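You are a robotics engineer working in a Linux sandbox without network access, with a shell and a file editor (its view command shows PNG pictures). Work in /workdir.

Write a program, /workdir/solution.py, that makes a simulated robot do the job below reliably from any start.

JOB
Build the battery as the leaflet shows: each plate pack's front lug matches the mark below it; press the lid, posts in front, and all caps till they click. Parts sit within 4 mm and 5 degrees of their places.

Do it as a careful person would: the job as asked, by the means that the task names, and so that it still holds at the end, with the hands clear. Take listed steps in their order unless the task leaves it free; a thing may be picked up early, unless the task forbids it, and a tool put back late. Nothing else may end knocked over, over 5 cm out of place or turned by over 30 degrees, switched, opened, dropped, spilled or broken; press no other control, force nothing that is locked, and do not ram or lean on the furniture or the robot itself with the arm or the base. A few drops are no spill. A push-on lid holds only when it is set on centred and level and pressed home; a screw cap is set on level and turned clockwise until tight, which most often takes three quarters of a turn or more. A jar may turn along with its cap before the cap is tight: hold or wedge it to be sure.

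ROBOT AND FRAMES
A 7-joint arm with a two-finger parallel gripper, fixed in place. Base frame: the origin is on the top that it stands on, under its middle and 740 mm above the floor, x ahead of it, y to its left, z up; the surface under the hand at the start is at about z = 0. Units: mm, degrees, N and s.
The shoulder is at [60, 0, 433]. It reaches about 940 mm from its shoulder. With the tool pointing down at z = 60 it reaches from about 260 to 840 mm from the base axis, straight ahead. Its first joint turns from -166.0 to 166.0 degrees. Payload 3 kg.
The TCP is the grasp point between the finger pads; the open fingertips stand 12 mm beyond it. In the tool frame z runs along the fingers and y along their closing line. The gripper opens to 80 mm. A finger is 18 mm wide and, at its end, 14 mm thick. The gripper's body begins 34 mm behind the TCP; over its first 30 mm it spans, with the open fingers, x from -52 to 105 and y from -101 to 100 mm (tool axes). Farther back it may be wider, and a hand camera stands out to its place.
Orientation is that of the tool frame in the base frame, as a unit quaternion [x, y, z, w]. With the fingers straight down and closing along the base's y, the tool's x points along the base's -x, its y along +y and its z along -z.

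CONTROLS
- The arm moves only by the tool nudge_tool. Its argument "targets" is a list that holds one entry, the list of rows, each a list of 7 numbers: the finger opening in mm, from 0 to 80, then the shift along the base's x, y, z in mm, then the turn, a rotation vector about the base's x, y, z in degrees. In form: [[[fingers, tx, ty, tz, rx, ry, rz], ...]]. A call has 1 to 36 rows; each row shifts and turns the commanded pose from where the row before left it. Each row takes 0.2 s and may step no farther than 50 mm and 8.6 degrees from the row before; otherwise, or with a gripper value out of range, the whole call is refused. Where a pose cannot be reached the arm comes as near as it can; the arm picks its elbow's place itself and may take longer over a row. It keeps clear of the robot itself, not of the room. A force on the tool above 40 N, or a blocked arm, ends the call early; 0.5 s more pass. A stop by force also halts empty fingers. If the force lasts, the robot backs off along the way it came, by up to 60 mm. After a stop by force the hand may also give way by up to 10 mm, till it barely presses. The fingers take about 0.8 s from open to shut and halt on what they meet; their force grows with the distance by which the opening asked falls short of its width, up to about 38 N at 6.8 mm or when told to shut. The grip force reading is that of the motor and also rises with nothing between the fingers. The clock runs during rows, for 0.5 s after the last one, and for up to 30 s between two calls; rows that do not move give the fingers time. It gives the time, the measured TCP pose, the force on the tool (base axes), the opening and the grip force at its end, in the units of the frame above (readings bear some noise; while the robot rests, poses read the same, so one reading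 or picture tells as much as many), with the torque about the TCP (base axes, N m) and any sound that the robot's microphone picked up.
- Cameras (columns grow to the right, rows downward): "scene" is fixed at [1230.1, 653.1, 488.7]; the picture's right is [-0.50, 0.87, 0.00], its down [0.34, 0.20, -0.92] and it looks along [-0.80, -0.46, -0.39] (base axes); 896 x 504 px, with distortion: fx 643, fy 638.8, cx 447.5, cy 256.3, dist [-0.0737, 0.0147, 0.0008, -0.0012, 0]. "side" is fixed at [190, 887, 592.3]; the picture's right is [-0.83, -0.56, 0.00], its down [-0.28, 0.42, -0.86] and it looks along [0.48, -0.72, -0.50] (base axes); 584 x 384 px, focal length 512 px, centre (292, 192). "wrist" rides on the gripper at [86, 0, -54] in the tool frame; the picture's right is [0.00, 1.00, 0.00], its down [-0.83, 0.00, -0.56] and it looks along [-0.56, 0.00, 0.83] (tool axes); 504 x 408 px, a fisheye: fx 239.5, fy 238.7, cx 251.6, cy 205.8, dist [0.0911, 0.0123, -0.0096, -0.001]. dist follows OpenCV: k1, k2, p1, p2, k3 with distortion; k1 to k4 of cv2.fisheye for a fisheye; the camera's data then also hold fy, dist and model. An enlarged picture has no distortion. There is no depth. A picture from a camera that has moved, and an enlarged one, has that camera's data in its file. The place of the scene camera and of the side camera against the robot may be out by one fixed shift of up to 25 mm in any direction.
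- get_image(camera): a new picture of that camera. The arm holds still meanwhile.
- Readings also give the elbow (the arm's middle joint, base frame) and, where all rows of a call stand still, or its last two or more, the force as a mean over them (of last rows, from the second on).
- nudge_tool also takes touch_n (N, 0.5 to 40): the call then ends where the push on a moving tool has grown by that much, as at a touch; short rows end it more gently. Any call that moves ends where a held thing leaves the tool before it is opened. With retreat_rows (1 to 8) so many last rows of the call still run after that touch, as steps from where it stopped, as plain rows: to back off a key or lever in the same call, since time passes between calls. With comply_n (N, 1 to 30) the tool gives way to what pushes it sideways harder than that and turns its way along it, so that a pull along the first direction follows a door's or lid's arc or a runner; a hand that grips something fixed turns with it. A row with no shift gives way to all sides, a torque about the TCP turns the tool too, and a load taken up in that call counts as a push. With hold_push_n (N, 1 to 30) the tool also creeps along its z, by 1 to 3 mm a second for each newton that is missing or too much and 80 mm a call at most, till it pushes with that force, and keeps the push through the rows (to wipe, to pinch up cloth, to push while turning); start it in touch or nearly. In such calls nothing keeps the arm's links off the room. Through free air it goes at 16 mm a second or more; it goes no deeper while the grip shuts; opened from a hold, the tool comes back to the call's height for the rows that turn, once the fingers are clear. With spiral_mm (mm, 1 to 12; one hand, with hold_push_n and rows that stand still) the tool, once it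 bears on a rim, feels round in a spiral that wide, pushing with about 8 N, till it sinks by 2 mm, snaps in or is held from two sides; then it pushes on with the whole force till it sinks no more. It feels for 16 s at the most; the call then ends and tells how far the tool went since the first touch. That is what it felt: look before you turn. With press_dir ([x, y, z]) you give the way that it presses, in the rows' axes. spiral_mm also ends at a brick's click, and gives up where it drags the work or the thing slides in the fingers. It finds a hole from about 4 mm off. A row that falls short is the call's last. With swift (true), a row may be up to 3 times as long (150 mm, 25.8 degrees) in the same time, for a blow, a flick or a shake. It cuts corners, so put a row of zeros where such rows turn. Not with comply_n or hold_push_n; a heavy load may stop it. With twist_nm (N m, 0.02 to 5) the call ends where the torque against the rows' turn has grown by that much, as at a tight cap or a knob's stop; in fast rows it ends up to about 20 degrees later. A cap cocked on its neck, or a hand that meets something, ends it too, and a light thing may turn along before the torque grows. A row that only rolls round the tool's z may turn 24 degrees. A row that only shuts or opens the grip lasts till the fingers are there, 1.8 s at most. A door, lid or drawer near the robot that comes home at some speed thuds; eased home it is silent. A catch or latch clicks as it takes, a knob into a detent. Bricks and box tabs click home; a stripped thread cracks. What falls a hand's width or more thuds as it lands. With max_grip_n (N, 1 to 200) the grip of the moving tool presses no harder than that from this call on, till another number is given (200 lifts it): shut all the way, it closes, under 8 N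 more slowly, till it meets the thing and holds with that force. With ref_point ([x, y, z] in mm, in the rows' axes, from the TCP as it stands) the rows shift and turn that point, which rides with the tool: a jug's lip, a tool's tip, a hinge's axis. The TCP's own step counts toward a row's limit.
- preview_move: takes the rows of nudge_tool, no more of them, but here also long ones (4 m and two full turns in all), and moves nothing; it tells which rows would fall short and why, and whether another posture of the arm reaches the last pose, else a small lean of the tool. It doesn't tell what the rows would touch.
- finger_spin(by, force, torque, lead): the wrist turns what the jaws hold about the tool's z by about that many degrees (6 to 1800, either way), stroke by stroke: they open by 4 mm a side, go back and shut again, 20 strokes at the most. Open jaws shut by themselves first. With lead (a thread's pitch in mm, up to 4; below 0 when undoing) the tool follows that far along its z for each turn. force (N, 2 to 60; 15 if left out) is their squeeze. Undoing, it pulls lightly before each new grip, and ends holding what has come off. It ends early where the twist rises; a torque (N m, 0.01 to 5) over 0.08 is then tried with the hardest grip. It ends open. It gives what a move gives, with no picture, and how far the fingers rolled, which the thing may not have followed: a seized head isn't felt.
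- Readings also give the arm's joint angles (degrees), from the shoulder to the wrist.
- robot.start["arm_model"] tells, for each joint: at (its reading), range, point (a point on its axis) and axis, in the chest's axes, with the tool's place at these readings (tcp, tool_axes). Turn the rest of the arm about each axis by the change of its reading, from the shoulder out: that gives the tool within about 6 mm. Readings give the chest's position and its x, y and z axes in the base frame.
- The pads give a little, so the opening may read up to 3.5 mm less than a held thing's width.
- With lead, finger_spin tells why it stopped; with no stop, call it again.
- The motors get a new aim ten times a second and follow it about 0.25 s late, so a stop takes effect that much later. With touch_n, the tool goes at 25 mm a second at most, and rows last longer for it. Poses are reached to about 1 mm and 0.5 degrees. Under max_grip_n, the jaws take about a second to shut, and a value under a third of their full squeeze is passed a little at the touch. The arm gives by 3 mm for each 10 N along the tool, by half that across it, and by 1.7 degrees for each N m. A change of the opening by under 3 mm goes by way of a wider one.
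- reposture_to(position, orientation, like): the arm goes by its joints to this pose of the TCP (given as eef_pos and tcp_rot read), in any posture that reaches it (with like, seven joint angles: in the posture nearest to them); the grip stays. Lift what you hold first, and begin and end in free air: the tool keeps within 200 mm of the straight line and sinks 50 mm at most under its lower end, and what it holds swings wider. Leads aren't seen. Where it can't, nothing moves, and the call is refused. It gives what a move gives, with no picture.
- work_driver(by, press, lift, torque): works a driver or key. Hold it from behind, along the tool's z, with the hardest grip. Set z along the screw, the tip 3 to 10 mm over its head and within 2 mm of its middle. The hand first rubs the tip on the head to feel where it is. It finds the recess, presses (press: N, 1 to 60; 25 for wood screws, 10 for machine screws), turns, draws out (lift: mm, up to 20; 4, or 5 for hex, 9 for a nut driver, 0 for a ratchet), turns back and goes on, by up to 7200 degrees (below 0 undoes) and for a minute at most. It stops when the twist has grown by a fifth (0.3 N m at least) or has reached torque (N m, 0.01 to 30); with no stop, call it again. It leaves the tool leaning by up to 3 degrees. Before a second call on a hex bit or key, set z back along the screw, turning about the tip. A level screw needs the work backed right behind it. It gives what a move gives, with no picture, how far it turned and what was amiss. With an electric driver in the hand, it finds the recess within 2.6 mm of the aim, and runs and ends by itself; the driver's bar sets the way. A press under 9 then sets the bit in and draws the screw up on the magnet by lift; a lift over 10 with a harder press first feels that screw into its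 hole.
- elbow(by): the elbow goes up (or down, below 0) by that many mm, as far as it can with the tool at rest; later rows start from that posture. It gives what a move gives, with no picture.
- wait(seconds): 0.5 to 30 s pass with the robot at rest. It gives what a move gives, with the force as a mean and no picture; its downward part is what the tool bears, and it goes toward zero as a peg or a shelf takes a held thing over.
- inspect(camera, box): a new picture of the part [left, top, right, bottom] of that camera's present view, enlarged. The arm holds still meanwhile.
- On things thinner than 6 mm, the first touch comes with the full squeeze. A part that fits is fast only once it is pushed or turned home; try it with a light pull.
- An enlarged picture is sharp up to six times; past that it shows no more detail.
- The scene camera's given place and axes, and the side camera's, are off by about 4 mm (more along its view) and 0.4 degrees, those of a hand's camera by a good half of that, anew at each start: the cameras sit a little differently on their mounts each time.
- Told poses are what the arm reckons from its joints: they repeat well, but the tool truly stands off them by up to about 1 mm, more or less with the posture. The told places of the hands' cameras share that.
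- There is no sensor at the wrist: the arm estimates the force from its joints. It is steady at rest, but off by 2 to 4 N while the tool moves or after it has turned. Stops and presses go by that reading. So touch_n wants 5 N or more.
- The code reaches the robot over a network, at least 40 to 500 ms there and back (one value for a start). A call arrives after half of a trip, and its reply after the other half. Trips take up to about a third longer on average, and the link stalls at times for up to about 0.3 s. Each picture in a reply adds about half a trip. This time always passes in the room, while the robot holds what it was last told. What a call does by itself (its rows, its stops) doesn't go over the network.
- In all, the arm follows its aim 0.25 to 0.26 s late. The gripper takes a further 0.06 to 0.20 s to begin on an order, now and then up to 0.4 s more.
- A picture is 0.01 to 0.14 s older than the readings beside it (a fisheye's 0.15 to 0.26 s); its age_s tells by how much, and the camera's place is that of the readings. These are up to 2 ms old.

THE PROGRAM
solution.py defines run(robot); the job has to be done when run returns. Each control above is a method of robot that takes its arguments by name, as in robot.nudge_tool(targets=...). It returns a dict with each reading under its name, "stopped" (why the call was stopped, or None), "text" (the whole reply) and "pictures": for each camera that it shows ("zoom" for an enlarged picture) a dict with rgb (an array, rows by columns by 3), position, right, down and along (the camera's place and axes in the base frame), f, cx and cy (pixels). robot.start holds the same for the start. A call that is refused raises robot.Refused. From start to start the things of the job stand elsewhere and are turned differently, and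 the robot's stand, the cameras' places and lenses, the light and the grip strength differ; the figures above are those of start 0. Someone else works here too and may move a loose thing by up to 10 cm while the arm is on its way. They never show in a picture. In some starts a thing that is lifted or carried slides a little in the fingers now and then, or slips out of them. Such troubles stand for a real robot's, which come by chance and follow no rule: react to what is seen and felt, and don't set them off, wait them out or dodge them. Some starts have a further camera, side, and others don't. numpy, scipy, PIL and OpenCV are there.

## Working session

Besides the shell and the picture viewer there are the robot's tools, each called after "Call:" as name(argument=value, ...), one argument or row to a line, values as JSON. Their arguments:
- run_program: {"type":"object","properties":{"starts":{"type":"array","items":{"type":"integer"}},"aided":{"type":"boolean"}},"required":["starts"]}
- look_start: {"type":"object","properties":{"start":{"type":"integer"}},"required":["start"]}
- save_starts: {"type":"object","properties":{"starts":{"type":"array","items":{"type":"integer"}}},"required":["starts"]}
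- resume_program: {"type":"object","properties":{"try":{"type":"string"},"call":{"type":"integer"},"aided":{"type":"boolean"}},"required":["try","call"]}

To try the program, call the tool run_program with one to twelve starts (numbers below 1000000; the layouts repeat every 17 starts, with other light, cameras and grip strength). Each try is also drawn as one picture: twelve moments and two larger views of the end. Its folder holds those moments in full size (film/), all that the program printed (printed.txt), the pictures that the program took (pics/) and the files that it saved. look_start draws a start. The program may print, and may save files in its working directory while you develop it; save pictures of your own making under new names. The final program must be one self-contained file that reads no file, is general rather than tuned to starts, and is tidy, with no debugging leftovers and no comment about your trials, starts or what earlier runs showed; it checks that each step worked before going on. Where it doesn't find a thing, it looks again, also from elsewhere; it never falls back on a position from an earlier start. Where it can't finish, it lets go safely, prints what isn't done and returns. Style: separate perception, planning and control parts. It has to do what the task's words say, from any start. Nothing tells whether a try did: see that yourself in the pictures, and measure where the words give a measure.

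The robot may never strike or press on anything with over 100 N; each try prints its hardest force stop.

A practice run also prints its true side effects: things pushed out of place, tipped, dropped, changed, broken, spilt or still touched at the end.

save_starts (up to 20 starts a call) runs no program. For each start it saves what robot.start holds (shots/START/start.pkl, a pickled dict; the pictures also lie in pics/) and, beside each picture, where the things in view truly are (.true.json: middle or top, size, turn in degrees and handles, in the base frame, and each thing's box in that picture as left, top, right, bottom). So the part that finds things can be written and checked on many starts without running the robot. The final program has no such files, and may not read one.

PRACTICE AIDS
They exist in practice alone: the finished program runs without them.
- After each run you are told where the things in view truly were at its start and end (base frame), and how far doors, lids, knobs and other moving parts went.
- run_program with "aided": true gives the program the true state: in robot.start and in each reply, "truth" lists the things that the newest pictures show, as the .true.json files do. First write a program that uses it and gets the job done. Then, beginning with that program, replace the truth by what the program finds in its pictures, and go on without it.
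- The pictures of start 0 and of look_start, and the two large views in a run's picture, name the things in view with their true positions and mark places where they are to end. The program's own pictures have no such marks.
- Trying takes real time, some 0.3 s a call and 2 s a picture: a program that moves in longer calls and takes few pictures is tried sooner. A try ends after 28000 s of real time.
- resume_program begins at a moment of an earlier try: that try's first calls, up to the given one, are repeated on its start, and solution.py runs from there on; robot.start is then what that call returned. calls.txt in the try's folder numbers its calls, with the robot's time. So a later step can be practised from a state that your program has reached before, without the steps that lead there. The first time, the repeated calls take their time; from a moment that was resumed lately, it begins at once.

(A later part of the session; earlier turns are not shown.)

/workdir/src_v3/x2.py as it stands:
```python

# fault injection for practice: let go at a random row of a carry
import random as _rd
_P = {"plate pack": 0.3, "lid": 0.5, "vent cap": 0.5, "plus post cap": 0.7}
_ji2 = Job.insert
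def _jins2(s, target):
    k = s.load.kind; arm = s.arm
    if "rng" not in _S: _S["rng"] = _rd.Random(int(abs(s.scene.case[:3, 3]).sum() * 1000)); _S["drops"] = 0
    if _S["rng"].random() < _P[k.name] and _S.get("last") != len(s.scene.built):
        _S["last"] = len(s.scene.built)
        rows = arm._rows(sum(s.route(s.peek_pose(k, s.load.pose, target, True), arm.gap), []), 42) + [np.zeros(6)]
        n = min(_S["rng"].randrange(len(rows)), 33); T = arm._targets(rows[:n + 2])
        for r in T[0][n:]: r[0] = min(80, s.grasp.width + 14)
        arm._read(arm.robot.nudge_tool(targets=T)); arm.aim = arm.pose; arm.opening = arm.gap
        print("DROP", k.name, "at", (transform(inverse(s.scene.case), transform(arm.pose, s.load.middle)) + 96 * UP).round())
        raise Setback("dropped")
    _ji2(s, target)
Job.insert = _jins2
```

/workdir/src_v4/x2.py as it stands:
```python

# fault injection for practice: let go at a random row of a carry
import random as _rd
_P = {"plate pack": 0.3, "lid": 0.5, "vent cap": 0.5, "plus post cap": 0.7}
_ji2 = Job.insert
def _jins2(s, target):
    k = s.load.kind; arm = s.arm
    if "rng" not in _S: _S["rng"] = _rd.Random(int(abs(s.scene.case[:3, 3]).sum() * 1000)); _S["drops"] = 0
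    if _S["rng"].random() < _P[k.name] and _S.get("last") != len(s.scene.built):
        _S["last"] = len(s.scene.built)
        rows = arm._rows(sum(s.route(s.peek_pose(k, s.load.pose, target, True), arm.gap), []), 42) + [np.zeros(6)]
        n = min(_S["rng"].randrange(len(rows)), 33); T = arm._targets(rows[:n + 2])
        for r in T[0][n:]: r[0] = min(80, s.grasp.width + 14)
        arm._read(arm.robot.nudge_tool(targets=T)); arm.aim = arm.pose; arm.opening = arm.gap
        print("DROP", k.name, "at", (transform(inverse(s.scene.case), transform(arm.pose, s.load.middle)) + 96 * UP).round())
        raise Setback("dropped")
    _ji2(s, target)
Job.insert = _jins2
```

```bash
cd /workdir && tail -n +261 src/c_plan.py; cat src/d_ctl.py
```

```text
        """The nearest point at that height in the ring where the hand moves freely."""
        radial = self.outward(point)
        radius = np.clip(length(radial), EASY_SPAN + self.hand_offset, outer)
        return self.shoulder * (1, 1, 0) + radius * unit(radial) + height * UP

    def _wrist(self, tool):
        """Roughly how far the wrist is out from the shoulder and above it."""
        axis, radial = tool[:3, 2], unit(self.outward(tool[:, 3]))
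        wrist = tool[:3, 3] - self.hand_length * axis - self.hand_offset * unit(radial - axis * (radial @ axis))
        return np.array([radial, UP]) @ (wrist - self.shoulder)

    def route(self, start, goal, floor, boxes):
        """Waypoints up until the boxes on the tool are above a floor, across, and down: (over, down)."""
        corners = corners_of(boxes)

        def raised(polar):
            sag = floor - transform(self.from_polar(polar), corners)[:, 2].min()
            return polar + max(sag, 0) * np.eye(6)[2]

        def line(first, last):
            step = last - first
            distance = length([np.radians(step[0]) * max(first[1], last[1]), *step[1:3]])
            return np.linspace(first, last, 2 + int(max(distance / 32, length([step[0] + step[3], *step[4:]]) / 7)))[1:]

        def eased(polar):
            tool = self.from_polar(polar)
            span = min(EASY_SPAN, *(length(self._wrist(end)) + 0.3 * length(end[:, 3] - tool[:, 3]) for end in (start, goal)))
            out, above = self._wrist(tool)
            lack = np.sqrt(max(span ** 2 - above ** 2, 0)) - out
            return self.from_polar(polar + max(lack, 0) * np.eye(6)[1])

        first, last = self.polar(start), self.polar(goal)
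        over = [*line(first, raised(first)), *map(raised, line(raised(first), raised(last)))]
        return [*map(eased, over)], [*map(eased, line(raised(last), last)[:-1]), goal]


class Planner:
    """Chooses viewpoints, grasps and routes that suit the arm and keep it off everything else."""

    def __init__(self, reach, scene, camera_in_tool):
        self.reach, self.scene, self.camera_in_tool = reach, scene, camera_in_tool
        self.tried = []      # tool poses of earlier grasps: a second try is made another way
        self.nooks = []      # points at which a part lay that could not be grasped

    # ---- Routes and viewpoints ----

    def route(self, start, goal, gap, load=(), but=None):
        """A route on which the hand and the boxes of its load touch nothing, or None."""
        boxes = HAND_BOXES + finger_boxes(gap) + list(load)
        floor = self.scene.skyline() + (18 if load else 50)
        for extra in (0, 70, 150):
            over, down = self.reach.route(start, goal, floor + extra, boxes)
            clear = clearances(np.array([start] + over + down), boxes, self.scene.obstacles(but)) > 0.4
            if clear[-1] and clear[clear.argmax():].all():
                return over, down
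        return None

    def search_rounds(self, last_seen):
        """Rounds of poses for wide pictures: over the bench, round a point, then in between and farther out."""
        def stations(places, lean):
            points = [self.reach.ring(transform(self.scene.case, (x, y, 0)), SURVEY_HEIGHT, 690) for x, y in places]
            return [shift(*point) @ tool_turn(bearing(self.reach.outward(point)), lean) for point in points]

        yield stations(((-230, 70), (-230, -110), (0, -130), (230, -110), (230, 70), (0, 60)), -15)
        patch = slab(50, 50, 30, 30).at(shift(*last_seen[:2])).points(40)
        yield self.viewpoints(patch, patch, 5)
        yield stations(((-120, 130), (-340, 0), (-120, -230), (120, -230), (340, -20), (300, 140), (120, 130)), -10)

    def viewpoints(self, targets, region, count, but=None):
        """Poses for pictures of a region in which some targets show from directions as different as may be."""
        heading, radius = self.reach.polar(shift(*targets.mean(0)))[:2]
        distance = 2.6 * length(region - region.mean(0)).max()
        heights = {self.scene.skyline() + 80, max(self.scene.skyline() + 80, targets[:, 2].mean() + 0.65 * distance)}
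        tools = np.array([self.reach.from_polar((heading + np.degrees(aside / out), out, height, roll, 0, 0)) @ turn(y=lean)
                          for out, height in product({*np.clip(radius + np.arange(-160, 161, 80), 340, 760)}, heights)
                          for aside, roll, lean in product(range(-160, 161, 80), (-70, 0, 70, 140), (0, 15))])
        tools = tools[(self.reach.postures(tools)[0] < 8) & (clearances(tools, HAND_BOXES, self.scene.obstacles()) > 14)]
        screens = [box.grown(-1) for box in self.scene.obstacles(but)]

        def drawback(tool):
            camera = tool @ self.camera_in_tool
            hand = [box.grown(4).at(tool) for box in finger_boxes(80) + HAND_BOXES[:1]]

            def unseen(points, boxes):
                hidden = np.any([box.hides(camera[:3, 3], points) for box in boxes], axis=0)
                return np.mean(hidden | (unit(points - camera[:3, 3]) @ camera[:3, 2] < 0.8))

            return (150 * unseen(targets, screens + hand) + 60 * unseen(region, hand)
                    + abs(length(targets.mean(0) - camera[:3, 3]) - distance) / 6 + abs(self.reach.polar(tool)[3]) / 14)

        drawbacks = np.array([drawback(tool) for tool in tools])
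        directions = unit((tools @ self.camera_in_tool)[:, :3, 3] - targets.mean(0))
        chosen, novelty = [], np.full(len(tools), 50.0)
        for _ in range(count):
            chosen.append((novelty - drawbacks).argmax())
            novelty = np.minimum(novelty, np.degrees(length(directions - directions[chosen[-1]])))
        return sorted(tools[chosen], key=lambda tool: self.reach.polar(tool)[3])

    # ---- Grasps ----

    def costs(self, poses, tools, widths, obstacles, stroke=STROKE):
        """How poor each tool pose, given in a part's frame, is at each pose of the part: poses x tools."""
        placed = (np.array(poses)[:, None] @ np.array(tools)).reshape(-1, 4, 4)
        widths = np.tile(widths, len(poses))
        cost = 50 * excess(placed[:, 2, 2], -1, -0.35) ** 2
        for width in set(widths):
            live = np.isfinite(cost) & (widths == width)
            cost[live] += 8 * excess(clearances(placed[live], finger_boxes(width, stroke), obstacles, 3.0), 2.5, 0.4)
        live = np.isfinite(cost)
        cost[live] += 18 * excess(clearances(placed[live], HAND_BOXES, obstacles), 12, 2.5)
        live = np.isfinite(cost)
        strain, forearms = self.reach.postures(placed[live])
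        cost[live] += (np.maximum(strain, self.reach.postures(shift(z=HOVER) @ placed[live])[0])
                       + 10 * excess(clearances(forearms, [FOREARM], [box for box in obstacles if box not in STAND]), 14, 2))
        for tool in self.tried:
            cost += 25 * ((length(placed[:, :, 3] - tool[:, 3]) < 12) & (abs(placed - tool)[:, :3, :3].max((1, 2)) < 0.2))
        return cost.reshape(len(poses), -1)

    def roominess(self, points, obstacles):
        """How well the hand can get at a part at each of these points of the bench."""
        points = points * (1, 1, 0) + 10 * UP
        room = np.min([box.distance(points) for box in obstacles if box is not BENCH], axis=0)
        past_front = FRONT_LINE - transform(inverse(self.scene.case), points)[:, 1]
        return (np.minimum(room, 125) - 3 * np.maximum(past_front, 0)
                - np.maximum(abs(length(self.reach.outward(points)) - 520) - 40, 0) / 4)

    def free_spots(self, obstacles):
        """The two roomiest places on the bench in front of the case and beside it."""
        spots = transform(self.scene.case, [(x, y, -RIM_HEIGHT) for x in range(-300, 301, 25) for y in range(FRONT_LINE, 1, 25)])
        merit = self.roominess(spots, obstacles)
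        best = spots[merit.argmax()]
        return best, spots[(merit - 1000 * (length(spots - best) < 120)).argmax()]

    def rests(self, kind, turns, obstacles):
        """Pairs of a pose in which a part can be let go on the bench and the pose into which it settles."""
        corners = corners_of(kind.solids)

        def on_bench(way):
            turned = transform(way, corners)
            return shift(*-(turned.min(0) + turned.max(0))[:2] / 2, -turned[:, 2].min()) @ way

        return np.array([[shift(*spot) @ turn(z=bearing(self.reach.outward(spot)) + yaw) @ on_bench(way) for way in ways]
                         for spot, yaw, ways in product(self.free_spots(obstacles), range(0, 360, 30), turns)])

    def transfers(self, part, seats):
        """The first moves that lead a part to one of the seats, best first; plain ones come before all others."""
        grasps, seats = grasps_of(part.kind), [seat for seat in seats if not self.scene.is_covered(part, seat)]
        if seats:
            yield from islice(self._transfers(part, seats[:1], [grasp for grasp in grasps if grasp.cost < 20], 45), 4)
            yield from islice(self._transfers(part, seats, grasps, np.inf), 30)

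    def _transfers(self, part, seats, grasps, most):
        kind, obstacles = part.kind, self.scene.obstacles(part)
        takes, holds, widths, own = zip(*[(grasp.take, grasp.hold, grasp.width, grasp.cost) for grasp in grasps])
        sources = part.pose @ kind.spins
        taking = self.costs(sources, takes, widths, obstacles) + own
        targets = [(seat @ spin, None) for seat in seats for spin in kind.spins[::2]]
        leaving = self.costs([target for target, _ in targets], holds, widths, obstacles)
        leaving += 6 * np.repeat(np.arange(len(seats)), len(kind.spins[::2]))[:, None]
        leaving[:, [not grasp.can_seat for grasp in grasps]] = np.inf
        if taking.min() + REGRASP_COST < most:
            rests = self.rests(kind, kind.rests, obstacles)
            putting = self.costs(rests[:, 0], holds, widths, obstacles) + REGRASP_COST
            retaking = self.costs(rests[:, 1], takes, widths, obstacles) + own
            via_rest = np.full(putting.shape, np.inf)
            for _ in range(3):
                via_rest = putting + (retaking + np.minimum(leaving.min(0), via_rest.min(0))).min(1, keepdims=True)
            targets, leaving = targets + [*rests], np.vstack([leaving, via_rest])
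        return cheapest_transfers(grasps, sources, taking, targets, leaving, most)

    def rescues(self, part):
        """Moves that take a part out of a tight corner to the open bench just as it lies, best first."""
        kind, obstacles, way = part.kind, self.scene.obstacles(part), make_pose(part.pose[:3, :3], 0)
        grasps = rough_grasps(part, bearing(self.scene.case[:, 0])) if kind.is_round else grasps_of(kind)
        takes, holds, widths, own = zip(*[(grasp.take, grasp.hold, grasp.width, grasp.cost) for grasp in grasps])
        rests = self.rests(kind, [(way, way)], obstacles)
        return islice(cheapest_transfers(grasps, [part.pose], self.costs([part.pose], takes, widths, obstacles) + own,
                                         rests, self.costs(rests[:, 0], holds, widths, obstacles), np.inf), 12)

    def set_downs(self, kind, held, width):
        """Poses on the bench for a part that is held already, best first."""
        obstacles = self.scene.obstacles()
        slacks = np.array([turn(y=slack) for slack in (0, -8, 8)])
        poses = (self.rests(kind, kind.rests, obstacles)[:, :1] @ slacks).reshape(-1, 4, 4)
        costs = self.costs(poses, [inverse(held)], [width], obstacles)[:, 0] + np.tile((0, 30, 30), len(poses) // 3)
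        return [poses[index] for index in costs.argsort()[:8] if np.isfinite(costs[index])]

    # ---- Work with the fingertips ----

    def pressing_pose(self, part):
        """The tool pose in which the fingertips stand on the middle of a part, or None."""
        height, gap = part.kind.pressed
        tools = [shift(z=height) @ tool_turn(yaw, lean) @ shift(z=-FINGERTIP)
                 for yaw, lean in product(range(0, 360, 45 if part.kind.is_round else 180), (0, -15, 15))]
        costs = self.costs([part.pose], tools, np.full(len(tools), gap), self.scene.obstacles(part), stroke=0)
        return part.pose @ tools[costs.argmin()] if costs.min() < np.inf else None

    def free_steps(self, part, poses):
        """How many of these poses a part can slide through before it runs into something."""
        near = [box for box in self.scene.obstacles(part) if box.distance(poses[:, :3, 3]).min() < 120]
        gaps = np.array([clearances(poses, [solid], [box]) for solid, box in product(part.kind.solids, near)])
        return np.append((gaps > np.minimum(gaps[:, :1] - 1, -3)).all(0), False).argmin()

    def crampedness(self, part, motions):
        """How far the hand would reach into things in grasping a part from above, after each of its motions."""
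        pinch = part.pose @ part.kind.pinches[0].frame
        hand = np.vstack([box.points(34) for box in HAND_BOXES if box.high[2] > -100])
        points = np.array([[transform(motion @ shift(*pinch[:3, 3]) @ tool_turn(bearing(pinch[:, 1]) + side, lean), hand)
                            for side, lean in product((-90, 90), (-30, 0, 25))] for motion in motions])
        near = [box for box in self.scene.obstacles(part) if box.distance(points[:, :, ::15]).min() < 50]
        return np.sqrt(sum(np.maximum(14 - box.distance(points), 0) ** 2 for box in near + [BENCH]).sum(2)).min(1)

    def shoves(self, part):
        """Ways to move a part to where the hand has room for it, best first."""
        centre, corners = part.boxes[0].centred[:3, 3], corners_of(part.boxes)
        self.nooks.append(centre)
        yaws = bearing(self.scene.case[:, 0]) + np.arange(0, 360, 15)
        tools = np.array([tool_turn(yaw, lean) for yaw, lean in product(yaws, range(-48, 31, 6))])
        tips = corners_of(finger_boxes(0)) @ tools[:, 2, :3].T
        tools[:, :3, 3] = centre - 8 * tools[:, :3, 2]
        tools[:, 2, 3] = min(corners[:, 2].min() + 8, centre[2] - 1.5) - tips.min(0)
        if part.kind.is_round:
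            strokes = product(yaws, (0, -0.01, 0.01), [False])
        else:
            face_yaw = bearing(min(part.pose[:3, :3].T, key=lambda axis: abs(axis[2])))
            strokes = [*product(face_yaw + np.arange(0, 360, 90), (0, -0.35, 0.35, -0.7, 0.7), [False])]
            if np.ptp(corners[:, 2]) < 50:
                strokes += product(yaws, [0], [True])
        options = [option for stroke in strokes for option in self._shoves(part, tools, *stroke)]
        return [shove for _, shove in sorted(options, key=lambda option: option[0])[:20]]

    def _shoves(self, part, tools, yaw, share, presses):
        """Pairs of cost and shove toward a yaw, off the part's middle by a share of its half width."""
        obstacles, body = self.scene.obstacles(part), part.boxes[0]
        centre, (ahead, aside) = body.centred[:3, 3], turn(z=yaw)[:3, :2].T
        lever = share * ((corners_of(part.boxes) - centre) @ aside * np.sign(share)).max()
        motions = pushed_motions(body, ahead, lever)
        motions = motions[:self.free_steps(part, motions @ part.pose)]
        tools = shift(*(lever + 8 * np.sign(share)) * aside) @ tools
        while (touches := clearances(tools, finger_boxes(0), part.boxes) < 3).any():
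            tools[touches, :3, 3] += 2 * (UP if presses else -ahead)
        tools = tools[np.isfinite(self.costs([shift()], tools, np.zeros(len(tools)), obstacles, stroke=0)[0])]
        if len(motions) < 3 or not len(tools):
            return []
        tools = tools[::len(tools) // 50 + 1]
        finger = tools[:, :, 3].mean(0)
        shifts = (motions @ finger - finger)[:, :3]
        costs = self.costs([shift(*way) for way in shifts], tools, np.zeros(len(tools)), obstacles, stroke=0)
        costs = np.maximum.accumulate(costs)
        ends = (motions @ np.append(centre, 1))[:, :3]
        totals = (costs.min(1) / 2 + self.crampedness(part, motions) - self.roominess(ends, obstacles) / 8
                  + sum(np.maximum(40 - length(ends - nook), 0) for nook in self.nooks))
        shifts += 0 if presses else 4 * ahead
        return [(totals[end], Shove(tools[costs[end].argmin()], shifts[1:end + 1], presses, motions[end] @ part.pose))
                for end in range(2, len(totals)) if totals[end] < np.inf]


# =============================================================================================
# Control
# =============================================================================================

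class Arm:
    """Moves the tool and keeps the newest readings."""

    def __init__(self, robot):
        self.robot = robot
        self.clicks = self.pops = 0   # how many catches were heard to take, and to come loose
        self._read(robot.start)
        self.aim = self.pose          # the commanded pose
        self.opening = 80             # the commanded opening

    def _read(self, reply):
        self.pose = make_pose(Rotation.from_quat(reply["tcp_rot"]).as_matrix(), reply["eef_pos"])
        self.force = np.array(reply.get("mean force", reply["ft_force"]), float)
        self.gap = reply["finger_gap"]
        self.joints = reply["joint angles"]
        sounds = str(reply.get("heard", ""))
        self.clicks += sounds.count("snap") + sounds.count("click")
        self.pops += sounds.count("pop")

    def _call(self, control, **arguments):
        try:
            return control(**arguments)
        except self.robot.Refused as refusal:
            raise Setback(f"the robot refused a move ({refusal})") from refusal

    def _rows(self, waypoints, stride, twist=8.0):
        """Rows through the waypoints, in whole tenths as the robot takes them."""
        rows, last = [], self.aim
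        for waypoint in waypoints:
            step = difference(last, waypoint)
            for left in range(int(np.ceil(max(length(step[:3]) / stride, length(step[3:]) / twist))), 0, -1):
                rows.append((difference(last, waypoint) / left).round(1))
                last = advanced(last, rows[-1])
        return rows

    def _targets(self, rows):
        return [[[float(self.opening), *map(float, row)] for row in rows]]

    def _send(self, rows, **guards):
        """Runs rows; tells whether they ran to their end."""
        for first in range(0, len(rows), 36):
            batch = rows[first:first + 36]
            reply = self._call(self.robot.nudge_tool, targets=self._targets(batch), **guards)
            self._read(reply)
            if reply["stopped"]:
                if "row's line" in reply["stopped"]:
                    way = unit(batch[-1][:3])
                    self.aim = shift(*way * (way @ difference(self.aim, self.pose)[:3])) @ self.aim
                if "row's line" not in reply["stopped"] or length(difference(self.aim, self.pose)) > 5:
                    self.aim = self.pose
                return False
            for row in batch:
                self.aim = advanced(self.aim, row)
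        return True

    def can_follow(self, legs):
        """Asks the robot whether it can go along some lists of waypoints."""
        skip = sum(map(len, legs)) // 22 + 1
        rows = self._rows([waypoint for leg in legs for waypoint in leg[::-skip][::-1]], 400, 90)
        with suppress(Setback):
            return "short" not in self._call(self.robot.preview_move, targets=self._targets(rows))["text"]
        return False

    def follow(self, waypoints, stride=42):
        """Goes through free air."""
        if not self._send(self._rows(waypoints, stride) + [np.zeros(6)]):
            raise Setback("the arm was stopped on its way")
        if length(difference(self.pose, self.aim)) > 6:
            self.aim = self.pose
            raise Setback("the arm fell short")

    def reposture(self, joints):
        """Takes the posture nearest to some joint angles, if it can, with the tool where it is."""
        with suppress(Setback):
            reply = self._call(self.robot.reposture_to, position=self.aim[:3, 3].tolist(), like=[*map(float, joints)],
                               orientation=Rotation.from_matrix(self.aim[:3, :3]).as_quat().tolist())
            self._read(reply)
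            if reply["stopped"]:
                self.aim = self.pose

    def approach(self, goal, way=UP, point=(0, 0, 0), tolerance=0.6):
        """Comes in to a pose from a direction, trimming the aim until a point of the tool is in line."""
        trim = np.zeros(3)
        for attempt in range(4):
            self.follow([shift(*trim + back * way) @ goal for back in (8, 3, 0)], stride=15)
            miss = transform(goal, point) - transform(self.pose, point)
            miss -= way * (miss @ way)
            if length(miss) < tolerance + 0.1 * attempt:
                break
            trim += 0.7 * miss

    def feel(self, way, force=8.0, stride=3.0):
        """Moves slowly by a vector, or through several; tells whether it touched something before the end."""
        return not self._send(self._rows([shift(*vector) @ self.aim for vector in np.atleast_2d(way)], stride), touch_n=force)

    def search(self, width=4, force=10):
        """Feels round in a spiral until what it holds sinks into a hole."""
        self._send([np.zeros(6)] * 3, hold_push_n=force, spiral_mm=width, press_dir=[0, 0, -1])
        self.aim = make_pose(self.aim[:3, :3], self.pose[:3, 3])

    def push(self, depth):
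        """Lowers the aim, whatever is in the way, and waits for a steady force."""
        self._send([np.r_[-depth * UP, 0, 0, 0].round(1)] + [np.zeros(6)] * 2)

    def wiggle(self, radius=1.6):
        """Goes round a small level circle with a light push, so that an edge that has caught drops in."""
        circle = rings((radius, -2))[::4]
        self._send(self._rows([shift(*point) @ self.aim for point in (*circle, circle[0], circle.mean(0))], 3))

    def press_home(self, clicks_due, force=30):
        """Pushes down until the count of clicks or the force is reached."""
        for _ in range(12):
            if self.clicks >= clicks_due or self.force[2] > force:
                break
            self.push(2)

    def open(self, opening):
        self.opening = opening
        self._send([np.zeros(6)])

    def shut(self, force):
        self.opening = 0
        self._send([np.zeros(6)], max_grip_n=force)
```

```bash
cd /workdir && cat src/e_job.py; ./mk.sh x2.py
```

```text
# =============================================================================================
# The job
# =============================================================================================

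SPARE_MOVES = 14        # for each step of the leaflet, over one for each part
FULL_GRIP, LIGHT_GRIP = 200, 8


class Job:
    def __init__(self, robot):
        self.arm = Arm(robot)
        self.eyes = Eyes(robot, self.arm)
        self.reach = Reach(robot.start)
        self.scene = self.planner = self.marks = None
        self.load = self.grasp = None       # the part in the hand, in the tool frame, and how it was taken

    # ---- Moving ----

    def route(self, goal, gap):
        route = self.planner.route(self.arm.aim, goal, gap, self.load.boxes if self.load else ())
        if route is None:
            raise Setback("there is no free way for the hand")
        return route

    def raise_elbow(self):
        """Brings the elbow back over the arm when it has wandered to one side."""
        arm = self.arm
        if abs(arm.joints[2]) > 14 and np.isfinite(self.reach.postures(arm.aim[None])[0][0]):
            arm.reposture(self.reach.easy_joints(arm.aim, arm.joints))

    def go(self, goal):
        over, down = self.route(goal, self.arm.gap)
        if len(down) > 1:
            self.arm.follow(over)
            self.raise_elbow()
            self.arm.follow(down, stride=32)
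        else:
            self.arm.follow(over + down)
            self.raise_elbow()

    def stand_to_look(self, tool):
        self.go(tool)
        if self.arm.opening != 80:
            self.arm.open(80)

    # ---- Looking ----

    def fly(self, goal, floor=0.0):
        """Moves high over the bench, before it is known what stands there."""
        self.arm.follow(sum(self.reach.route(self.arm.aim, goal, floor, finger_boxes(80)), []))

    def guess_case(self):
        """Rough poses of the case: from the first pictures, then from a look round with the hand camera."""
        def likeliest(views):
            guesses = sorted((guess for view in views for guess in spot_case(view)), key=lambda guess: -guess[0])
            return [pose for _, pose in guesses[:2]]

        yield from likeliest(self.eyes.fixed() + [self.eyes.wide()])
        for heading, roll in ((0, 0), (20, 60), (-20, -60), (-60, -60)):
            self.fly(self.reach.from_polar((heading, 380, 420, roll, 0, 0)))
            yield from likeliest([self.eyes.wide()])

    def find_case(self):
        """Measures the case, and the hand camera against it, and reads its marks."""
        eyes, reach = self.eyes, self.reach

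        def station(target, yaw, height, distance):
            point = transform(shift(*target) @ turn(z=yaw), (eyes.camera_in_tool[0, 3] - distance, 0, 0))
            return shift(*reach.ring(point, height, 740)) @ tool_turn(yaw)

        for guess in self.guess_case():
            above = station(guess[:3, 3], bearing(reach.outward(guess[:3, 3])), SURVEY_HEIGHT, 110)
            self.fly(make_pose(self.arm.aim[:3, :3], above[:3, 3] + 30 * UP), SURVEY_HEIGHT + 18)
            self.fly(above)
            likeness, case = max(spot_case(eyes.wide()), key=lambda entry: entry[0], default=(0, None))
            if likeness < 0.75:
                continue
            stations = [station(case[:3, 3], bearing(case[:, 0]) + yaw, height, distance)
                        for yaw, height, distance in ((90, 195, 135), (-90, 195, 135), (0, 225, 86), (180, 225, 86))]
            stations = stations[:2] + [min(stations[2:], key=lambda tool: abs(reach.polar(tool)[3]))]
            views = [eyes.close(CASE_BODY.at(case).grown(10).points(40))]
            for tool in sorted(stations, key=lambda tool: reach.polar(tool)[3]):
                self.fly(tool)
                views.append(eyes.close(slab(88, 56, -25, 0).at(case).points(40)))
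            case, mount, support = calibrate(views, case)
            if support < 0.6:
                continue
            eyes.mount = eyes.mount @ mount
            for view in views:
                view.pose = view.pose @ mount
            for case in (case, case @ turn(z=180)):
                self.marks = read_marks(views, case)
                if self.marks:
                    self.scene = Scene(case)
                    self.planner = Planner(reach, self.scene, eyes.camera_in_tool)
                    return
        raise Setback("the case was not found")

    def survey(self):
        """Looks over the bench, from more and more places, until all loose parts are accounted for."""
        scene, views, is_first = self.scene, [], not self.scene.supplied
        for stations in self.planner.search_rounds(self.arm.pose[:3, 3]):
            for tool in stations:
                self.stand_to_look(tool)
                views.append(self.eyes.wide())
            scene.leaflet = locate_leaflet(views, scene.case, scene.leaflet)
            in_place, others = spot_parts(views, scene.case, scene.leaflet, scene.built + scene.loose)
            for part in scene.loose:
                part.known &= part in in_place
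            scene.loose = others + scene.loose
            if is_first:
                scene.note_supply()
            self.study()
            if is_first:
                scene.note_supply()
            if all(map(scene.has_all, PARTS_LIST)):
                return

    def close_views(self, targets, region, count, but=None):
        views = []
        for tool in self.planner.viewpoints(targets, region, count, but):
            self.stand_to_look(tool)
            views.append(self.eyes.close(region))
        return views

    def study(self):
        """Finds out from close by how the doubtful parts lie, and forgets those that are not there."""
        scene = self.scene
        for part in [part for part in scene.loose if not part.known]:
            if not scene.is_double(part) and not scene.has_all(part.kind):
                radius = length(corners_of(part.boxes) - part.landmark).max()
                region = part.landmark + (radius + 10) * unit(slab(1, 1, -1, 1).points(0.9))
                region[:, 2] = np.maximum(region[:, 2], 0)
                views = [view.screened(scene.screens(part)) for view in self.close_views(part.landmarks, region, 3, part)]
                part.pose, support = fit_fallen(views, part, [BENCH] + scene.solids(part))
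                part.known = support > 0.62 and not scene.is_double(part)
            if not part.known:
                scene.loose.remove(part)

    def inspect(self, seats):
        """Looks at the parts in these seats; any that is not there counts as loose again."""
        scene = self.scene
        parts = [part for part in scene.built if any(part.is_at(seat, 5, 10) for seat in seats)]
        views = self.close_views(np.array([part.landmark + 16 * UP for part in parts]),
                                 np.vstack([part.region for part in parts]), 2)
        for part in parts:
            pose, support = fit_resting([view.screened(scene.screens(part)) for view in views], part, rise=3)
            if support < 0.3 or not part.is_at(pose, 3.5, 5):
                scene.built.remove(part)
                scene.loose.append(Part(part.kind, part.pose, known=False))
            elif part.kind is LID:
                part.pose = pose

    # ---- Handling ----

    def peek_pose(self, kind, held, target, is_seat):
        """The tool pose in which a held part is looked at before it goes down."""
        back, aside, over = kind.peek if is_seat else (0, 0, 25)
        tool = target @ inverse(held)
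        return shift(*(over + kind.entry * is_seat) * UP - back * unit(tool[:3, 0] * (1, 1, 0))
                     + aside * self.scene.case[:3, 1]) @ tool

    def choose(self, part, transfers):
        """The first of the transfers that the scene and the robot's own preview allow, or None."""
        for transfer in transfers:
            grasp = transfer.grasp
            take, load = transfer.source @ grasp.take, Part(part.kind, inverse(grasp.hold))
            lifted = shift(z=HOVER) @ take
            peek = self.peek_pose(part.kind, load.pose, transfer.target, transfer.rest is None)
            there = self.planner.route(self.arm.aim, shift(*HOVER * way_out(take)) @ take, grasp.width + STROKE)
            onward = there and self.planner.route(lifted, peek, grasp.width, load.boxes, part)
            if onward and self.arm.can_follow([*there, [take], [lifted], *onward, [transfer.target @ grasp.hold]]):
                return transfer
        return None

    def shove(self, part):
        """Moves a part that cannot be grasped toward a roomier place; tells whether there was a way to."""
        arm = self.arm
        for shove in self.planner.shoves(part):
            route = self.planner.route(arm.aim, shift(z=HOVER) @ shove.tool, 0)
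            if route and arm.can_follow([*route, [shove.tool], [shift(*shove.shifts[-1]) @ shove.tool]]):
                self.planner.tried.append(shove.tool)
                arm.follow(route[0])
                self.raise_elbow()
                arm.open(1)
                arm.follow(route[1], stride=32)
                part.pose, part.known = shove.outcome, False
                if arm.feel(-(HOVER + 10 * shove.presses) * UP):
                    arm.push(8 if shove.presses else -2)
                arm.feel(shove.shifts, 16, stride=4)
                self.release()
                return True
        return False

    def carry(self, part, transfers):
        """Makes the first of the transfers that can be made; tells whether there was one."""
        transfer = self.choose(part, transfers)
        if transfer:
            self.pick(part, transfer)
            if transfer.rest is None:
                self.insert(transfer.target)
            else:
                self.set_down(transfer.target, transfer.rest)
        return transfer is not None

    def move_one(self, kind, seats):
        """Brings one part to a seat, or a step nearer to it."""
        parts = self.scene.choices(kind, seats[0])
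        strays = [part for part in parts if not self.scene.is_in_holder(part)]
        if any(self.carry(part, self.planner.transfers(part, seats)) for part in parts):
            return
        cramped = strays * kind.is_round + [other for part in strays for other in self.scene.neighbours(part)]
        if any(self.carry(part, self.planner.rescues(part)) for part in cramped):
            return
        if not any(map(self.shove, strays)):
            raise Deadlock(f"no {kind.name} is in sight and within reach")
        self.survey()

    def pick(self, part, transfer):
        arm, kind, grasp = self.arm, part.kind, transfer.grasp
        part.pose = transfer.source
        take, views = part.pose @ grasp.take, []
        way = way_out(take)
        self.planner.tried.append(take)
        part.failures += 1
        for is_near in (False, True):
            over, down = self.route(shift(*HOVER * way) @ take, grasp.width + STROKE)
            if is_near:
                arm.opening = grasp.width + STROKE
                arm.follow(down, stride=32)
            else:
                arm.follow(over)
                self.raise_elbow()
            views.append(self.eyes.close(part.region).screened(self.scene.screens(part)))
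            pose, support = fit_resting(views, part)
            if support < (0.5 if is_near else 0.3):
                part.known = False
                raise Setback(f"the {kind.name} is not where it was")
            part.pose, take = pose, pose @ grasp.take
        arm.approach(shift(*16 * way) @ take, way, tolerance=0.8)
        part.known = False
        if arm.feel(way * (way @ (take - arm.pose)[:3, 3]), 10):
            if way @ (arm.pose - take)[:3, 3] > 2.5:
                raise Setback("the fingers met something")
            arm.follow([shift(*way) @ arm.aim])
        arm.shut(LIGHT_GRIP if grasp.is_rough else FULL_GRIP)
        if not grasp.fits(arm.gap):
            raise Setback(f"the fingers missed the {kind.name}")
        held = inverse(arm.pose) @ take @ inverse(grasp.hold)
        self.load, self.grasp = Part(kind, shift(y=-transform(held, grasp.point)[1]) @ held), grasp
        if arm.feel(HOVER * UP, 18, stride=5) and self.holds():
            self.release()
            raise Setback(f"the {kind.name} is caught")
        self.planner.tried.pop()
        self.scene.loose.remove(part)

    def holds(self):
        return self.load is not None and self.arm.opening == 0 and self.grasp.fits(self.arm.gap)

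    def check_hold(self):
        if not self.holds():
            raise Setback(f"the {self.load.kind.name} slipped out")

    def look_at_load(self, also):
        """Measures how the part sits in the fingers, in a picture that also takes in some points."""
        arm, load = self.arm, self.load
        self.check_hold()
        view = self.eyes.close(np.vstack([load.kind.bounds.grown(8).at(arm.pose @ load.pose).points(40), also]))
        load.pose, _ = fit_held(view, arm.pose, load, transform(inverse(self.grasp.hold), self.grasp.point))
        return view

    def height_over(self, target):
        self.check_hold()
        return (self.arm.pose @ self.load.pose - target)[2, 3]

    def lower(self, target, entry):
        """Lowers the held part toward a target until it touches."""
        arm, kind, held = self.arm, self.load.kind, self.load.pose
        tool = target @ inverse(held)
        if clearances(tool[None], HAND_BOXES, self.scene.obstacles())[0] <= 0:
            raise Setback(f"the {kind.name} has turned too far in the fingers")
        arm.follow([shift(z=arm.aim[2, 3] - tool[2, 3]) @ tool], stride=15)
        arm.approach(shift(z=entry + 4) @ tool, point=held[:3, 3])
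        arm.feel(-(entry + 7) * UP, stride=1.2 if kind.clicks else 3)

    def release(self):
        arm = self.arm
        self.load = None
        if arm.opening == 0:
            arm.push(arm.aim[2, 3] - arm.pose[2, 3])
            arm.open(min(arm.gap + STROKE, 80))
        arm.feel(25 * way_out(arm.pose), 20, stride=5)

    def insert(self, target):
        """Brings the held part into its seat, looking again after each miss."""
        arm, kind, scene = self.arm, self.load.kind, self.scene
        shape, pose = (LID.shape, scene.lid) if kind.is_round else (CASE_SHAPE, scene.case)
        self.go(self.peek_pose(kind, self.load.pose, target, True))
        clicks = arm.clicks
        for attempt in range(3):
            view = self.look_at_load(slab(42, 48, kind.entry, kind.entry).at(target).points())
            in_front = [part for part in scene.built if part.kind.is_round] + [Part(kind, arm.pose @ self.load.pose)]
            view = view.screened([part.kind.bounds.grown(1).at(part.pose) for part in in_front])
            seat = fit_fixture(view, shape, pose)[0] @ target
            self.lower(seat, kind.entry)
            if self.height_over(seat) > 4 and (kind.is_round or attempt > 0) and arm.clicks == clicks:
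                arm.search()
                if arm.clicks == clicks:
                    arm.feel(-(self.height_over(seat) + 2) * UP)
            if self.height_over(seat) < 4 or arm.clicks > clicks:
                return self.fasten(Part(kind, target, known=False), clicks + kind.clicks)
            peek = self.peek_pose(kind, self.load.pose, target, True)
            arm.follow([shift(z=peek[2, 3] - arm.pose[2, 3]) @ arm.pose, peek], stride=10)
        raise Setback(f"the {kind.name} does not go in")

    def fasten(self, part, clicks_due):
        """Presses the held part home and lets go; if it has not clicked by then, presses on its top."""
        arm, scene = self.arm, self.scene
        scene.loose.append(part)
        if arm.clicks < clicks_due and part.kind is LID:
            arm.wiggle()
        arm.press_home(clicks_due)
        self.release()
        if arm.clicks < clicks_due:
            self.press(part)
        if arm.clicks < clicks_due:
            raise Setback(f"the {part.kind.name} does not click")
        scene.loose.remove(part)
        scene.built.append(Part(part.kind, part.pose))

    def press(self, part):
        """Presses on a part with the fingertips till it clicks, if they can get at it."""
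        arm, tool, clicks = self.arm, self.planner.pressing_pose(part), self.arm.clicks
        if tool is not None:
            self.go(shift(z=HOVER) @ tool)
            arm.open(part.kind.pressed[1])
            arm.approach(shift(z=18) @ tool, tolerance=1)
            arm.feel(-20 * UP)
            arm.press_home(clicks + 1)
            self.release()

    def secure(self):
        """Presses the lid and the caps anew while one of them has been heard to pop; tells whether all hold."""
        parts = [part for part in self.scene.built if part.kind.clicks]

        def all_hold():
            return self.arm.clicks - self.arm.pops >= len(parts)

        for part in parts:
            if not all_hold():
                self.press(part)
        return all_hold()

    def set_down(self, target, rest):
        kind = self.load.kind
        self.go(self.peek_pose(kind, self.load.pose, target, False))
        if not self.grasp.is_rough:
            self.look_at_load(target[:3, 3])
        self.lower(target, 4)
        if self.height_over(target) > 6:
            raise Setback(f"something is under the {kind.name}")
        self.scene.loose.append(Part(kind, rest, known=False))
        self.release()

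    def let_go(self):
        """Puts what is in the hand down on the bench, or failing that where it is, and frees the fingers."""
        arm = self.arm
        if self.holds():
            for target in self.planner.set_downs(self.load.kind, self.load.pose, self.grasp.width):
                try:
                    self.check_hold()
                    return self.set_down(target, target)
                except Setback:
                    continue
            if self.holds():
                arm.feel(-arm.pose[2, 3] * UP)
        return self.release()

    # ---- The leaflet's steps ----

    def fill(self, kind, seats):
        """Brings a part into each of the seats, whatever is dropped or moved meanwhile."""
        scene, is_stale, setbacks = self.scene, not self.scene.supplied, []
        for _ in range(len(seats) + SPARE_MOVES):
            try:
                if is_stale:
                    self.survey()
                    is_stale = False
                self.study()
                scene.note_seated(kind, seats)
                if scene.empty(seats):
                    self.move_one(kind, scene.empty(seats))
                self.secure()
                if not scene.empty(seats):
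                    self.inspect(seats)
                if not scene.empty(seats):
                    return
            except Setback as setback:
                is_stale = True
                setbacks.append(setback)
                self.let_go()
                if sum(isinstance(setback, Deadlock) for setback in setbacks) == 3:
                    raise
        raise Setback(f"the {kind.name} could not be fitted in many tries")

    def steps(self):
        """The leaflet's steps as (kind of part, seats in the order in which they are best filled)."""
        scene, case = self.scene, self.scene.case
        places = sorted(zip(CELLS, self.marks), key=lambda cell: length(self.reach.outward(transform(case, (cell[0], 0, 0)))))
        for colour, way in (("red", 0), ("blue", 180)):
            yield PACK, [case @ shift(x, 0, -PACK_DEPTH) @ turn(z=way) for x, mark in places if mark == colour]
        yield LID, [scene.lid]
        yield VENT_CAP, [scene.lid @ shift(x, 0, VENT_FOOT) for x, _ in places]
        yield POST_CAP, [scene.lid @ shift(*PLUS_POST)]

    def missing(self):
        built = [part.kind for part in self.scene.built] if self.scene else []
        return [f"{count - built.count(kind)} x {kind.name}" for kind, count in PARTS_LIST.items() if built.count(kind) < count]


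def run(robot):
    job = Job(robot)
    try:
        job.find_case()
        for kind, seats in job.steps():
            job.fill(kind, seats)
        if not job.secure():
            print("Not done: the lid or a cap came loose and did not click again.")
    except Setback as setback:
        print(f"Not done, because {setback}.  Still to fit: {', '.join(job.missing())}.")
```

Call:
run_program(
  starts=[55,57,58,53,10],
  aided=true,
)

```text
start 55: the program ran to its end; ended at 1325 s after 667 calls; force stops 0; side effects: none; picture: runs/032_start55/film.png
truly, at the start (base frame, mm): plate pack middle [835.0, 105.0, 57.0], turned 180.0 degrees; plate pack middle [785.0, 105.0, 57.0], turned 180.0 degrees; plate pack middle [735.0, 105.0, 57.0], turned 180.0 degrees; plate pack middle [385.0, 105.0, 57.0], turned 0.0 degrees; plate pack middle [335.0, 105.0, 57.0], turned 0.0 degrees; plate pack middle [285.0, 105.0, 57.0], turned 0.0 degrees; battery lid middle [781.0, 274.0, 22.0], turned -53.0 degrees; vent cap middle [335.0, 260.0, 21.0], turned 180.0 degrees; vent cap middle [295.0, 260.0, 21.0], turned 180.0 degrees; vent cap middle [255.0, 260.0, 21.0], turned 180.0 degrees; vent cap middle [335.0, 220.0, 21.0], turned 180.0 degrees; vent cap middle [295.0, 220.0, 21.0], turned 180.0 degrees; vent cap middle [255.0, 220.0, 21.0], turned 180.0 degrees; plus post cap middle [442.0, 333.0, 10.0], turned 105.0 degrees; battery case middle [560.0, 205.0, 52.0], turned 180.0 degrees; leaflet middle [571.0, -99.0, 133.0], turned 175.0 degrees
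truly, at the end (base frame, mm): plate pack middle [621.0, 205.0, 62.0], turned -180.0 degrees; plate pack middle [572.0, 206.0, 62.0], turned -180.0 degrees; plate pack middle [523.0, 206.0, 62.0], turned 180.0 degrees; plate pack middle [499.0, 205.0, 62.0], turned 0.0 degrees; plate pack middle [548.0, 204.0, 62.0], turned 1.0 degrees; plate pack middle [597.0, 206.0, 62.0], turned 0.0 degrees; battery lid middle [561.0, 205.0, 113.0], turned 180.0 degrees; vent cap middle [524.0, 205.0, 138.0], turned 161.0 degrees; vent cap middle [598.0, 205.0, 138.0], turned 36.0 degrees; vent cap middle [622.0, 205.0, 138.0], turned 120.0 degrees; vent cap middle [500.0, 205.0, 138.0], turned 119.0 degrees; vent cap middle [549.0, 205.0, 138.0], turned 165.0 degrees; vent cap middle [573.0, 205.0, 138.0], turned 135.0 degrees; plus post cap middle [619.0, 238.0, 131.0], turned -133.0 degrees; battery case middle [560.0, 205.0, 52.0], turned -180.0 degrees; leaflet middle [571.0, -99.0, 133.0], turned 175.0 degrees

start 57: the program ran to its end; ended at 1297 s after 543 calls; force stops 3, the hardest at 40 N; side effects: none; picture: runs/032_start57/film.png
truly, at the start (base frame, mm): plate pack middle [835.0, 105.0, 57.0], turned 180.0 degrees; plate pack middle [785.0, 105.0, 57.0], turned 180.0 degrees; plate pack middle [735.0, 105.0, 57.0], turned 180.0 degrees; plate pack middle [385.0, 105.0, 57.0], turned 0.0 degrees; plate pack middle [335.0, 105.0, 57.0], turned 0.0 degrees; plate pack middle [285.0, 105.0, 57.0], turned 0.0 degrees; battery lid middle [797.0, 338.0, 22.0], turned 38.0 degrees; vent cap middle [335.0, 260.0, 21.0], turned 180.0 degrees; vent cap middle [295.0, 260.0, 21.0], turned 180.0 degrees; vent cap middle [255.0, 260.0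, 21.0], turned 180.0 degrees; vent cap middle [335.0, 220.0, 21.0], turned 180.0 degrees; vent cap middle [295.0, 220.0, 21.0], turned 180.0 degrees; vent cap middle [255.0, 220.0, 21.0], turned 180.0 degrees; plus post cap middle [464.0, 340.0, 10.0], turned 168.0 degrees; battery case middle [560.0, 205.0, 52.0], turned 180.0 degrees
truly, at the end (base frame, mm): plate pack middle [622.0, 205.0, 62.0], turned -180.0 degrees; plate pack middle [573.0, 205.0, 62.0], turned -180.0 degrees; plate pack middle [524.0, 205.0, 62.0], turned 180.0 degrees; plate pack middle [500.0, 205.0, 62.0], turned 0.0 degrees; plate pack middle [548.0, 205.0, 62.0], turned 0.0 degrees; plate pack middle [597.0, 206.0, 62.0], turned 0.0 degrees; battery lid middle [563.0, 404.0, 22.0], turned -157.0 degrees; vent cap middle [335.0, 260.0, 21.0], turned 180.0 degrees; vent cap middle [295.0, 260.0, 21.0], turned 180.0 degrees; vent cap middle [255.0, 260.0, 21.0], turned 180.0 degrees; vent cap middle [335.0, 220.0, 21.0], turned 180.0 degrees; vent cap middle [295.0, 220.0, 21.0], turned 180.0 degrees; vent cap middle [255.0, 220.0, 21.0], turned 180.0 degrees; plus post cap middle [464.0, 340.0, 10.0], turned 168.0 degrees; battery case middle [560.0, 205.0, 52.0], turned -180.0 degrees; leaflet middle [613.0, -153.0, 133.0], turned 178.0 degrees

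start 58: the program ran to its end; ended at 1083 s after 520 calls; force stops 0; side effects: none; picture: runs/032_start58/film.png
truly, at the start (base frame, mm): plate pack middle [630.0, -481.0, 57.0], turned 135.0 degrees; plate pack middle [594.0, -445.0, 57.0], turned 135.0 degrees; plate pack middle [559.0, -410.0, 57.0], turned 135.0 degrees; plate pack middle [311.0, -163.0, 57.0], turned -45.0 degrees; plate pack middle [276.0, -127.0, 57.0], turned -45.0 degrees; plate pack middle [240.0, -92.0, 57.0], turned -45.0 degrees; battery lid middle [837.0, -302.0, 22.0], turned -59.0 degrees; vent cap middle [385.0, -18.0, 21.0], turned 135.0 degrees; vent cap middle [357.0, 11.0, 21.0], turned 135.0 degrees; vent cap middle [329.0, 39.0, 21.0], turned 135.0 degrees; vent cap middle [357.0, -46.0, 21.0], turned 135.0 degrees; vent cap middle [329.0, -18.0, 21.0], turned 135.0 degrees; vent cap middle [301.0, 11.0, 21.0], turned 135.0 degrees; plus post cap middle [523.0, -110.0, 10.0], turned 145.0 degrees; leaflet middle [384.0, -487.0, 133.0], turned 133.0 degrees
truly, at the end (base frame, mm): plate pack middle [549.0, -259.0, 62.0], turned 135.0 degrees; plate pack middle [514.0, -225.0, 62.0], turned 135.0 degrees; plate pack middle [480.0, -190.0, 62.0], turned 135.0 degrees; plate pack middle [462.0, -173.0, 62.0], turned -45.0 degrees; plate pack middle [498.0, -207.0, 62.0], turned -45.0 degrees; plate pack middle [531.0, -242.0, 62.0], turned -45.0 degrees; battery lid middle [506.0, -216.0, 112.0], turned 135.0 degrees; vent cap middle [401.0, -275.0, 8.0], turned 170.0 degrees; vent cap middle [480.0, -190.0, 136.0], turned 62.0 degrees; vent cap middle [532.0, -242.0, 136.0], turned 6.0 degrees; vent cap middle [515.0, -224.0, 136.0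], turned 114.0 degrees; vent cap middle [463.0, -172.0, 136.0], turned 59.0 degrees; vent cap middle [497.0, -207.0, 136.0], turned 120.0 degrees; plus post cap middle [523.0, -110.0, 10.0], turned 145.0 degrees; battery case middle [506.0, -216.0, 52.0], turned 135.0 degrees; leaflet middle [384.0, -487.0, 133.0], turned 133.0 degrees

start 53: the program ran to its end; ended at 1660 s after 757 calls; force stops 0; side effects: none; picture: runs/032_start53/film.png
truly, at the start (base frame, mm): plate pack middle [835.0, 105.0, 57.0], turned 180.0 degrees; plate pack middle [785.0, 105.0, 57.0], turned 180.0 degrees; plate pack middle [735.0, 105.0, 57.0], turned 180.0 degrees; plate pack middle [385.0, 105.0, 57.0], turned 0.0 degrees; plate pack middle [335.0, 105.0, 57.0], turned 0.0 degrees; plate pack middle [285.0, 105.0, 57.0], turned 0.0 degrees; battery lid middle [746.0, 340.0, 22.0], turned -92.0 degrees; vent cap middle [335.0, 260.0, 21.0], turned 180.0 degrees; vent cap middle [295.0, 260.0, 21.0], turned 180.0 degrees; vent cap middle [255.0, 260.0, 21.0], turned 180.0 degrees; vent cap middle [335.0, 220.0, 21.0], turned 180.0 degrees; vent cap middle [295.0, 220.0, 21.0], turned 180.0 degrees; vent cap middle [255.0, 220.0, 21.0], turned 180.0 degrees; plus post cap middle [540.0, 377.0, 10.0], turned -26.0 degrees; leaflet middle [599.0, -145.0, 133.0], turned 176.0 degrees; battery case middle [560.0, 205.0, 52.0], turned 180.0 degrees
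truly, at the end (base frame, mm): plate pack middle [621.0, 206.0, 62.0], turned -180.0 degrees; plate pack middle [572.0, 205.0, 62.0], turned -180.0 degrees; plate pack middle [524.0, 205.0, 62.0], turned 180.0 degrees; plate pack middle [500.0, 205.0, 62.0], turned 0.0 degrees; plate pack middle [549.0, 205.0, 62.0], turned 0.0 degrees; plate pack middle [597.0, 205.0, 62.0], turned 0.0 degrees; battery lid middle [561.0, 205.0, 112.0], turned 180.0 degrees; vent cap middle [524.0, 205.0, 136.0], turned 165.0 degrees; vent cap middle [513.0, 274.0, 7.0], turned -62.0 degrees; vent cap middle [597.0, 205.0, 136.0], turned 150.0 degrees; vent cap middle [499.0, 205.0, 136.0], turned 164.0 degrees; vent cap middle [548.0, 205.0, 136.0], turned 165.0 degrees; vent cap middle [573.0, 205.0, 136.0], turned 165.0 degrees; plus post cap middle [540.0, 377.0, 10.0], turned -26.0 degrees; battery case middle [560.0, 205.0, 52.0], turned 180.0 degrees

start 10: the program ran to its end; ended at 798 s after 483 calls; force stops 0; side effects: none; picture: runs/032_start10/film.png
truly, at the start (base frame, mm): plate pack middle [5.0, -785.0, 57.0], turned 90.0 degrees; plate pack middle [5.0, -735.0, 57.0], turned 90.0 degrees; plate pack middle [5.0, -685.0, 57.0], turned 90.0 degrees; plate pack middle [5.0, -335.0, 57.0], turned -90.0 degrees; plate pack middle [5.0, -285.0, 57.0], turned -90.0 degrees; plate pack middle [5.0, -235.0, 57.0], turned -90.0 degrees; battery lid middle [153.0, -803.0, 22.0], turned 11.0 degrees; vent cap middle [160.0, -285.0, 21.0], turned 90.0 degrees; vent cap middle [160.0, -245.0, 21.0], turned 90.0 degrees; vent cap middle [160.0, -205.0, 21.0], turned 90.0 degrees; vent cap middle [120.0, -285.0, 21.0], turned 90.0 degrees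; vent cap middle [120.0, -245.0, 21.0], turned 90.0 degrees; vent cap middle [120.0, -205.0, 21.0], turned 90.0 degrees; plus post cap middle [241.0, -529.0, 10.0], turned 86.0 degrees; battery case middle [105.0, -510.0, 52.0], turned 90.0 degrees
truly, at the end (base frame, mm): plate pack middle [105.0, -571.0, 62.0], turned 90.0 degrees; plate pack middle [106.0, -523.0, 62.0], turned 90.0 degrees; plate pack middle [105.0, -474.0, 62.0], turned 90.0 degrees; plate pack middle [105.0, -449.0, 62.0], turned -90.0 degrees; plate pack middle [105.0, -498.0, 62.0], turned -90.0 degrees; plate pack middle [105.0, -547.0, 62.0], turned -90.0 degrees; battery lid middle [105.0, -511.0, 111.0], turned 90.0 degrees; vent cap middle [105.0, -474.0, 136.0], turned 75.0 degrees; vent cap middle [105.0, -499.0, 136.0], turned 59.0 degrees; vent cap middle [105.0, -548.0, 136.0], turned 95.0 degrees; vent cap middle [105.0, -450.0, 136.0], turned 75.0 degrees; vent cap middle [-45.0, -28.0, 8.0], turned 113.0 degrees; vent cap middle [105.0, -523.0, 136.0], turned 60.0 degrees; plus post cap middle [241.0, -529.0, 10.0], turned 86.0 degrees; battery case middle [105.0, -511.0, 52.0], turned 90.0 degrees; leaflet middle [-211.0, -631.0, 133.0], turned 82.0 degrees
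```

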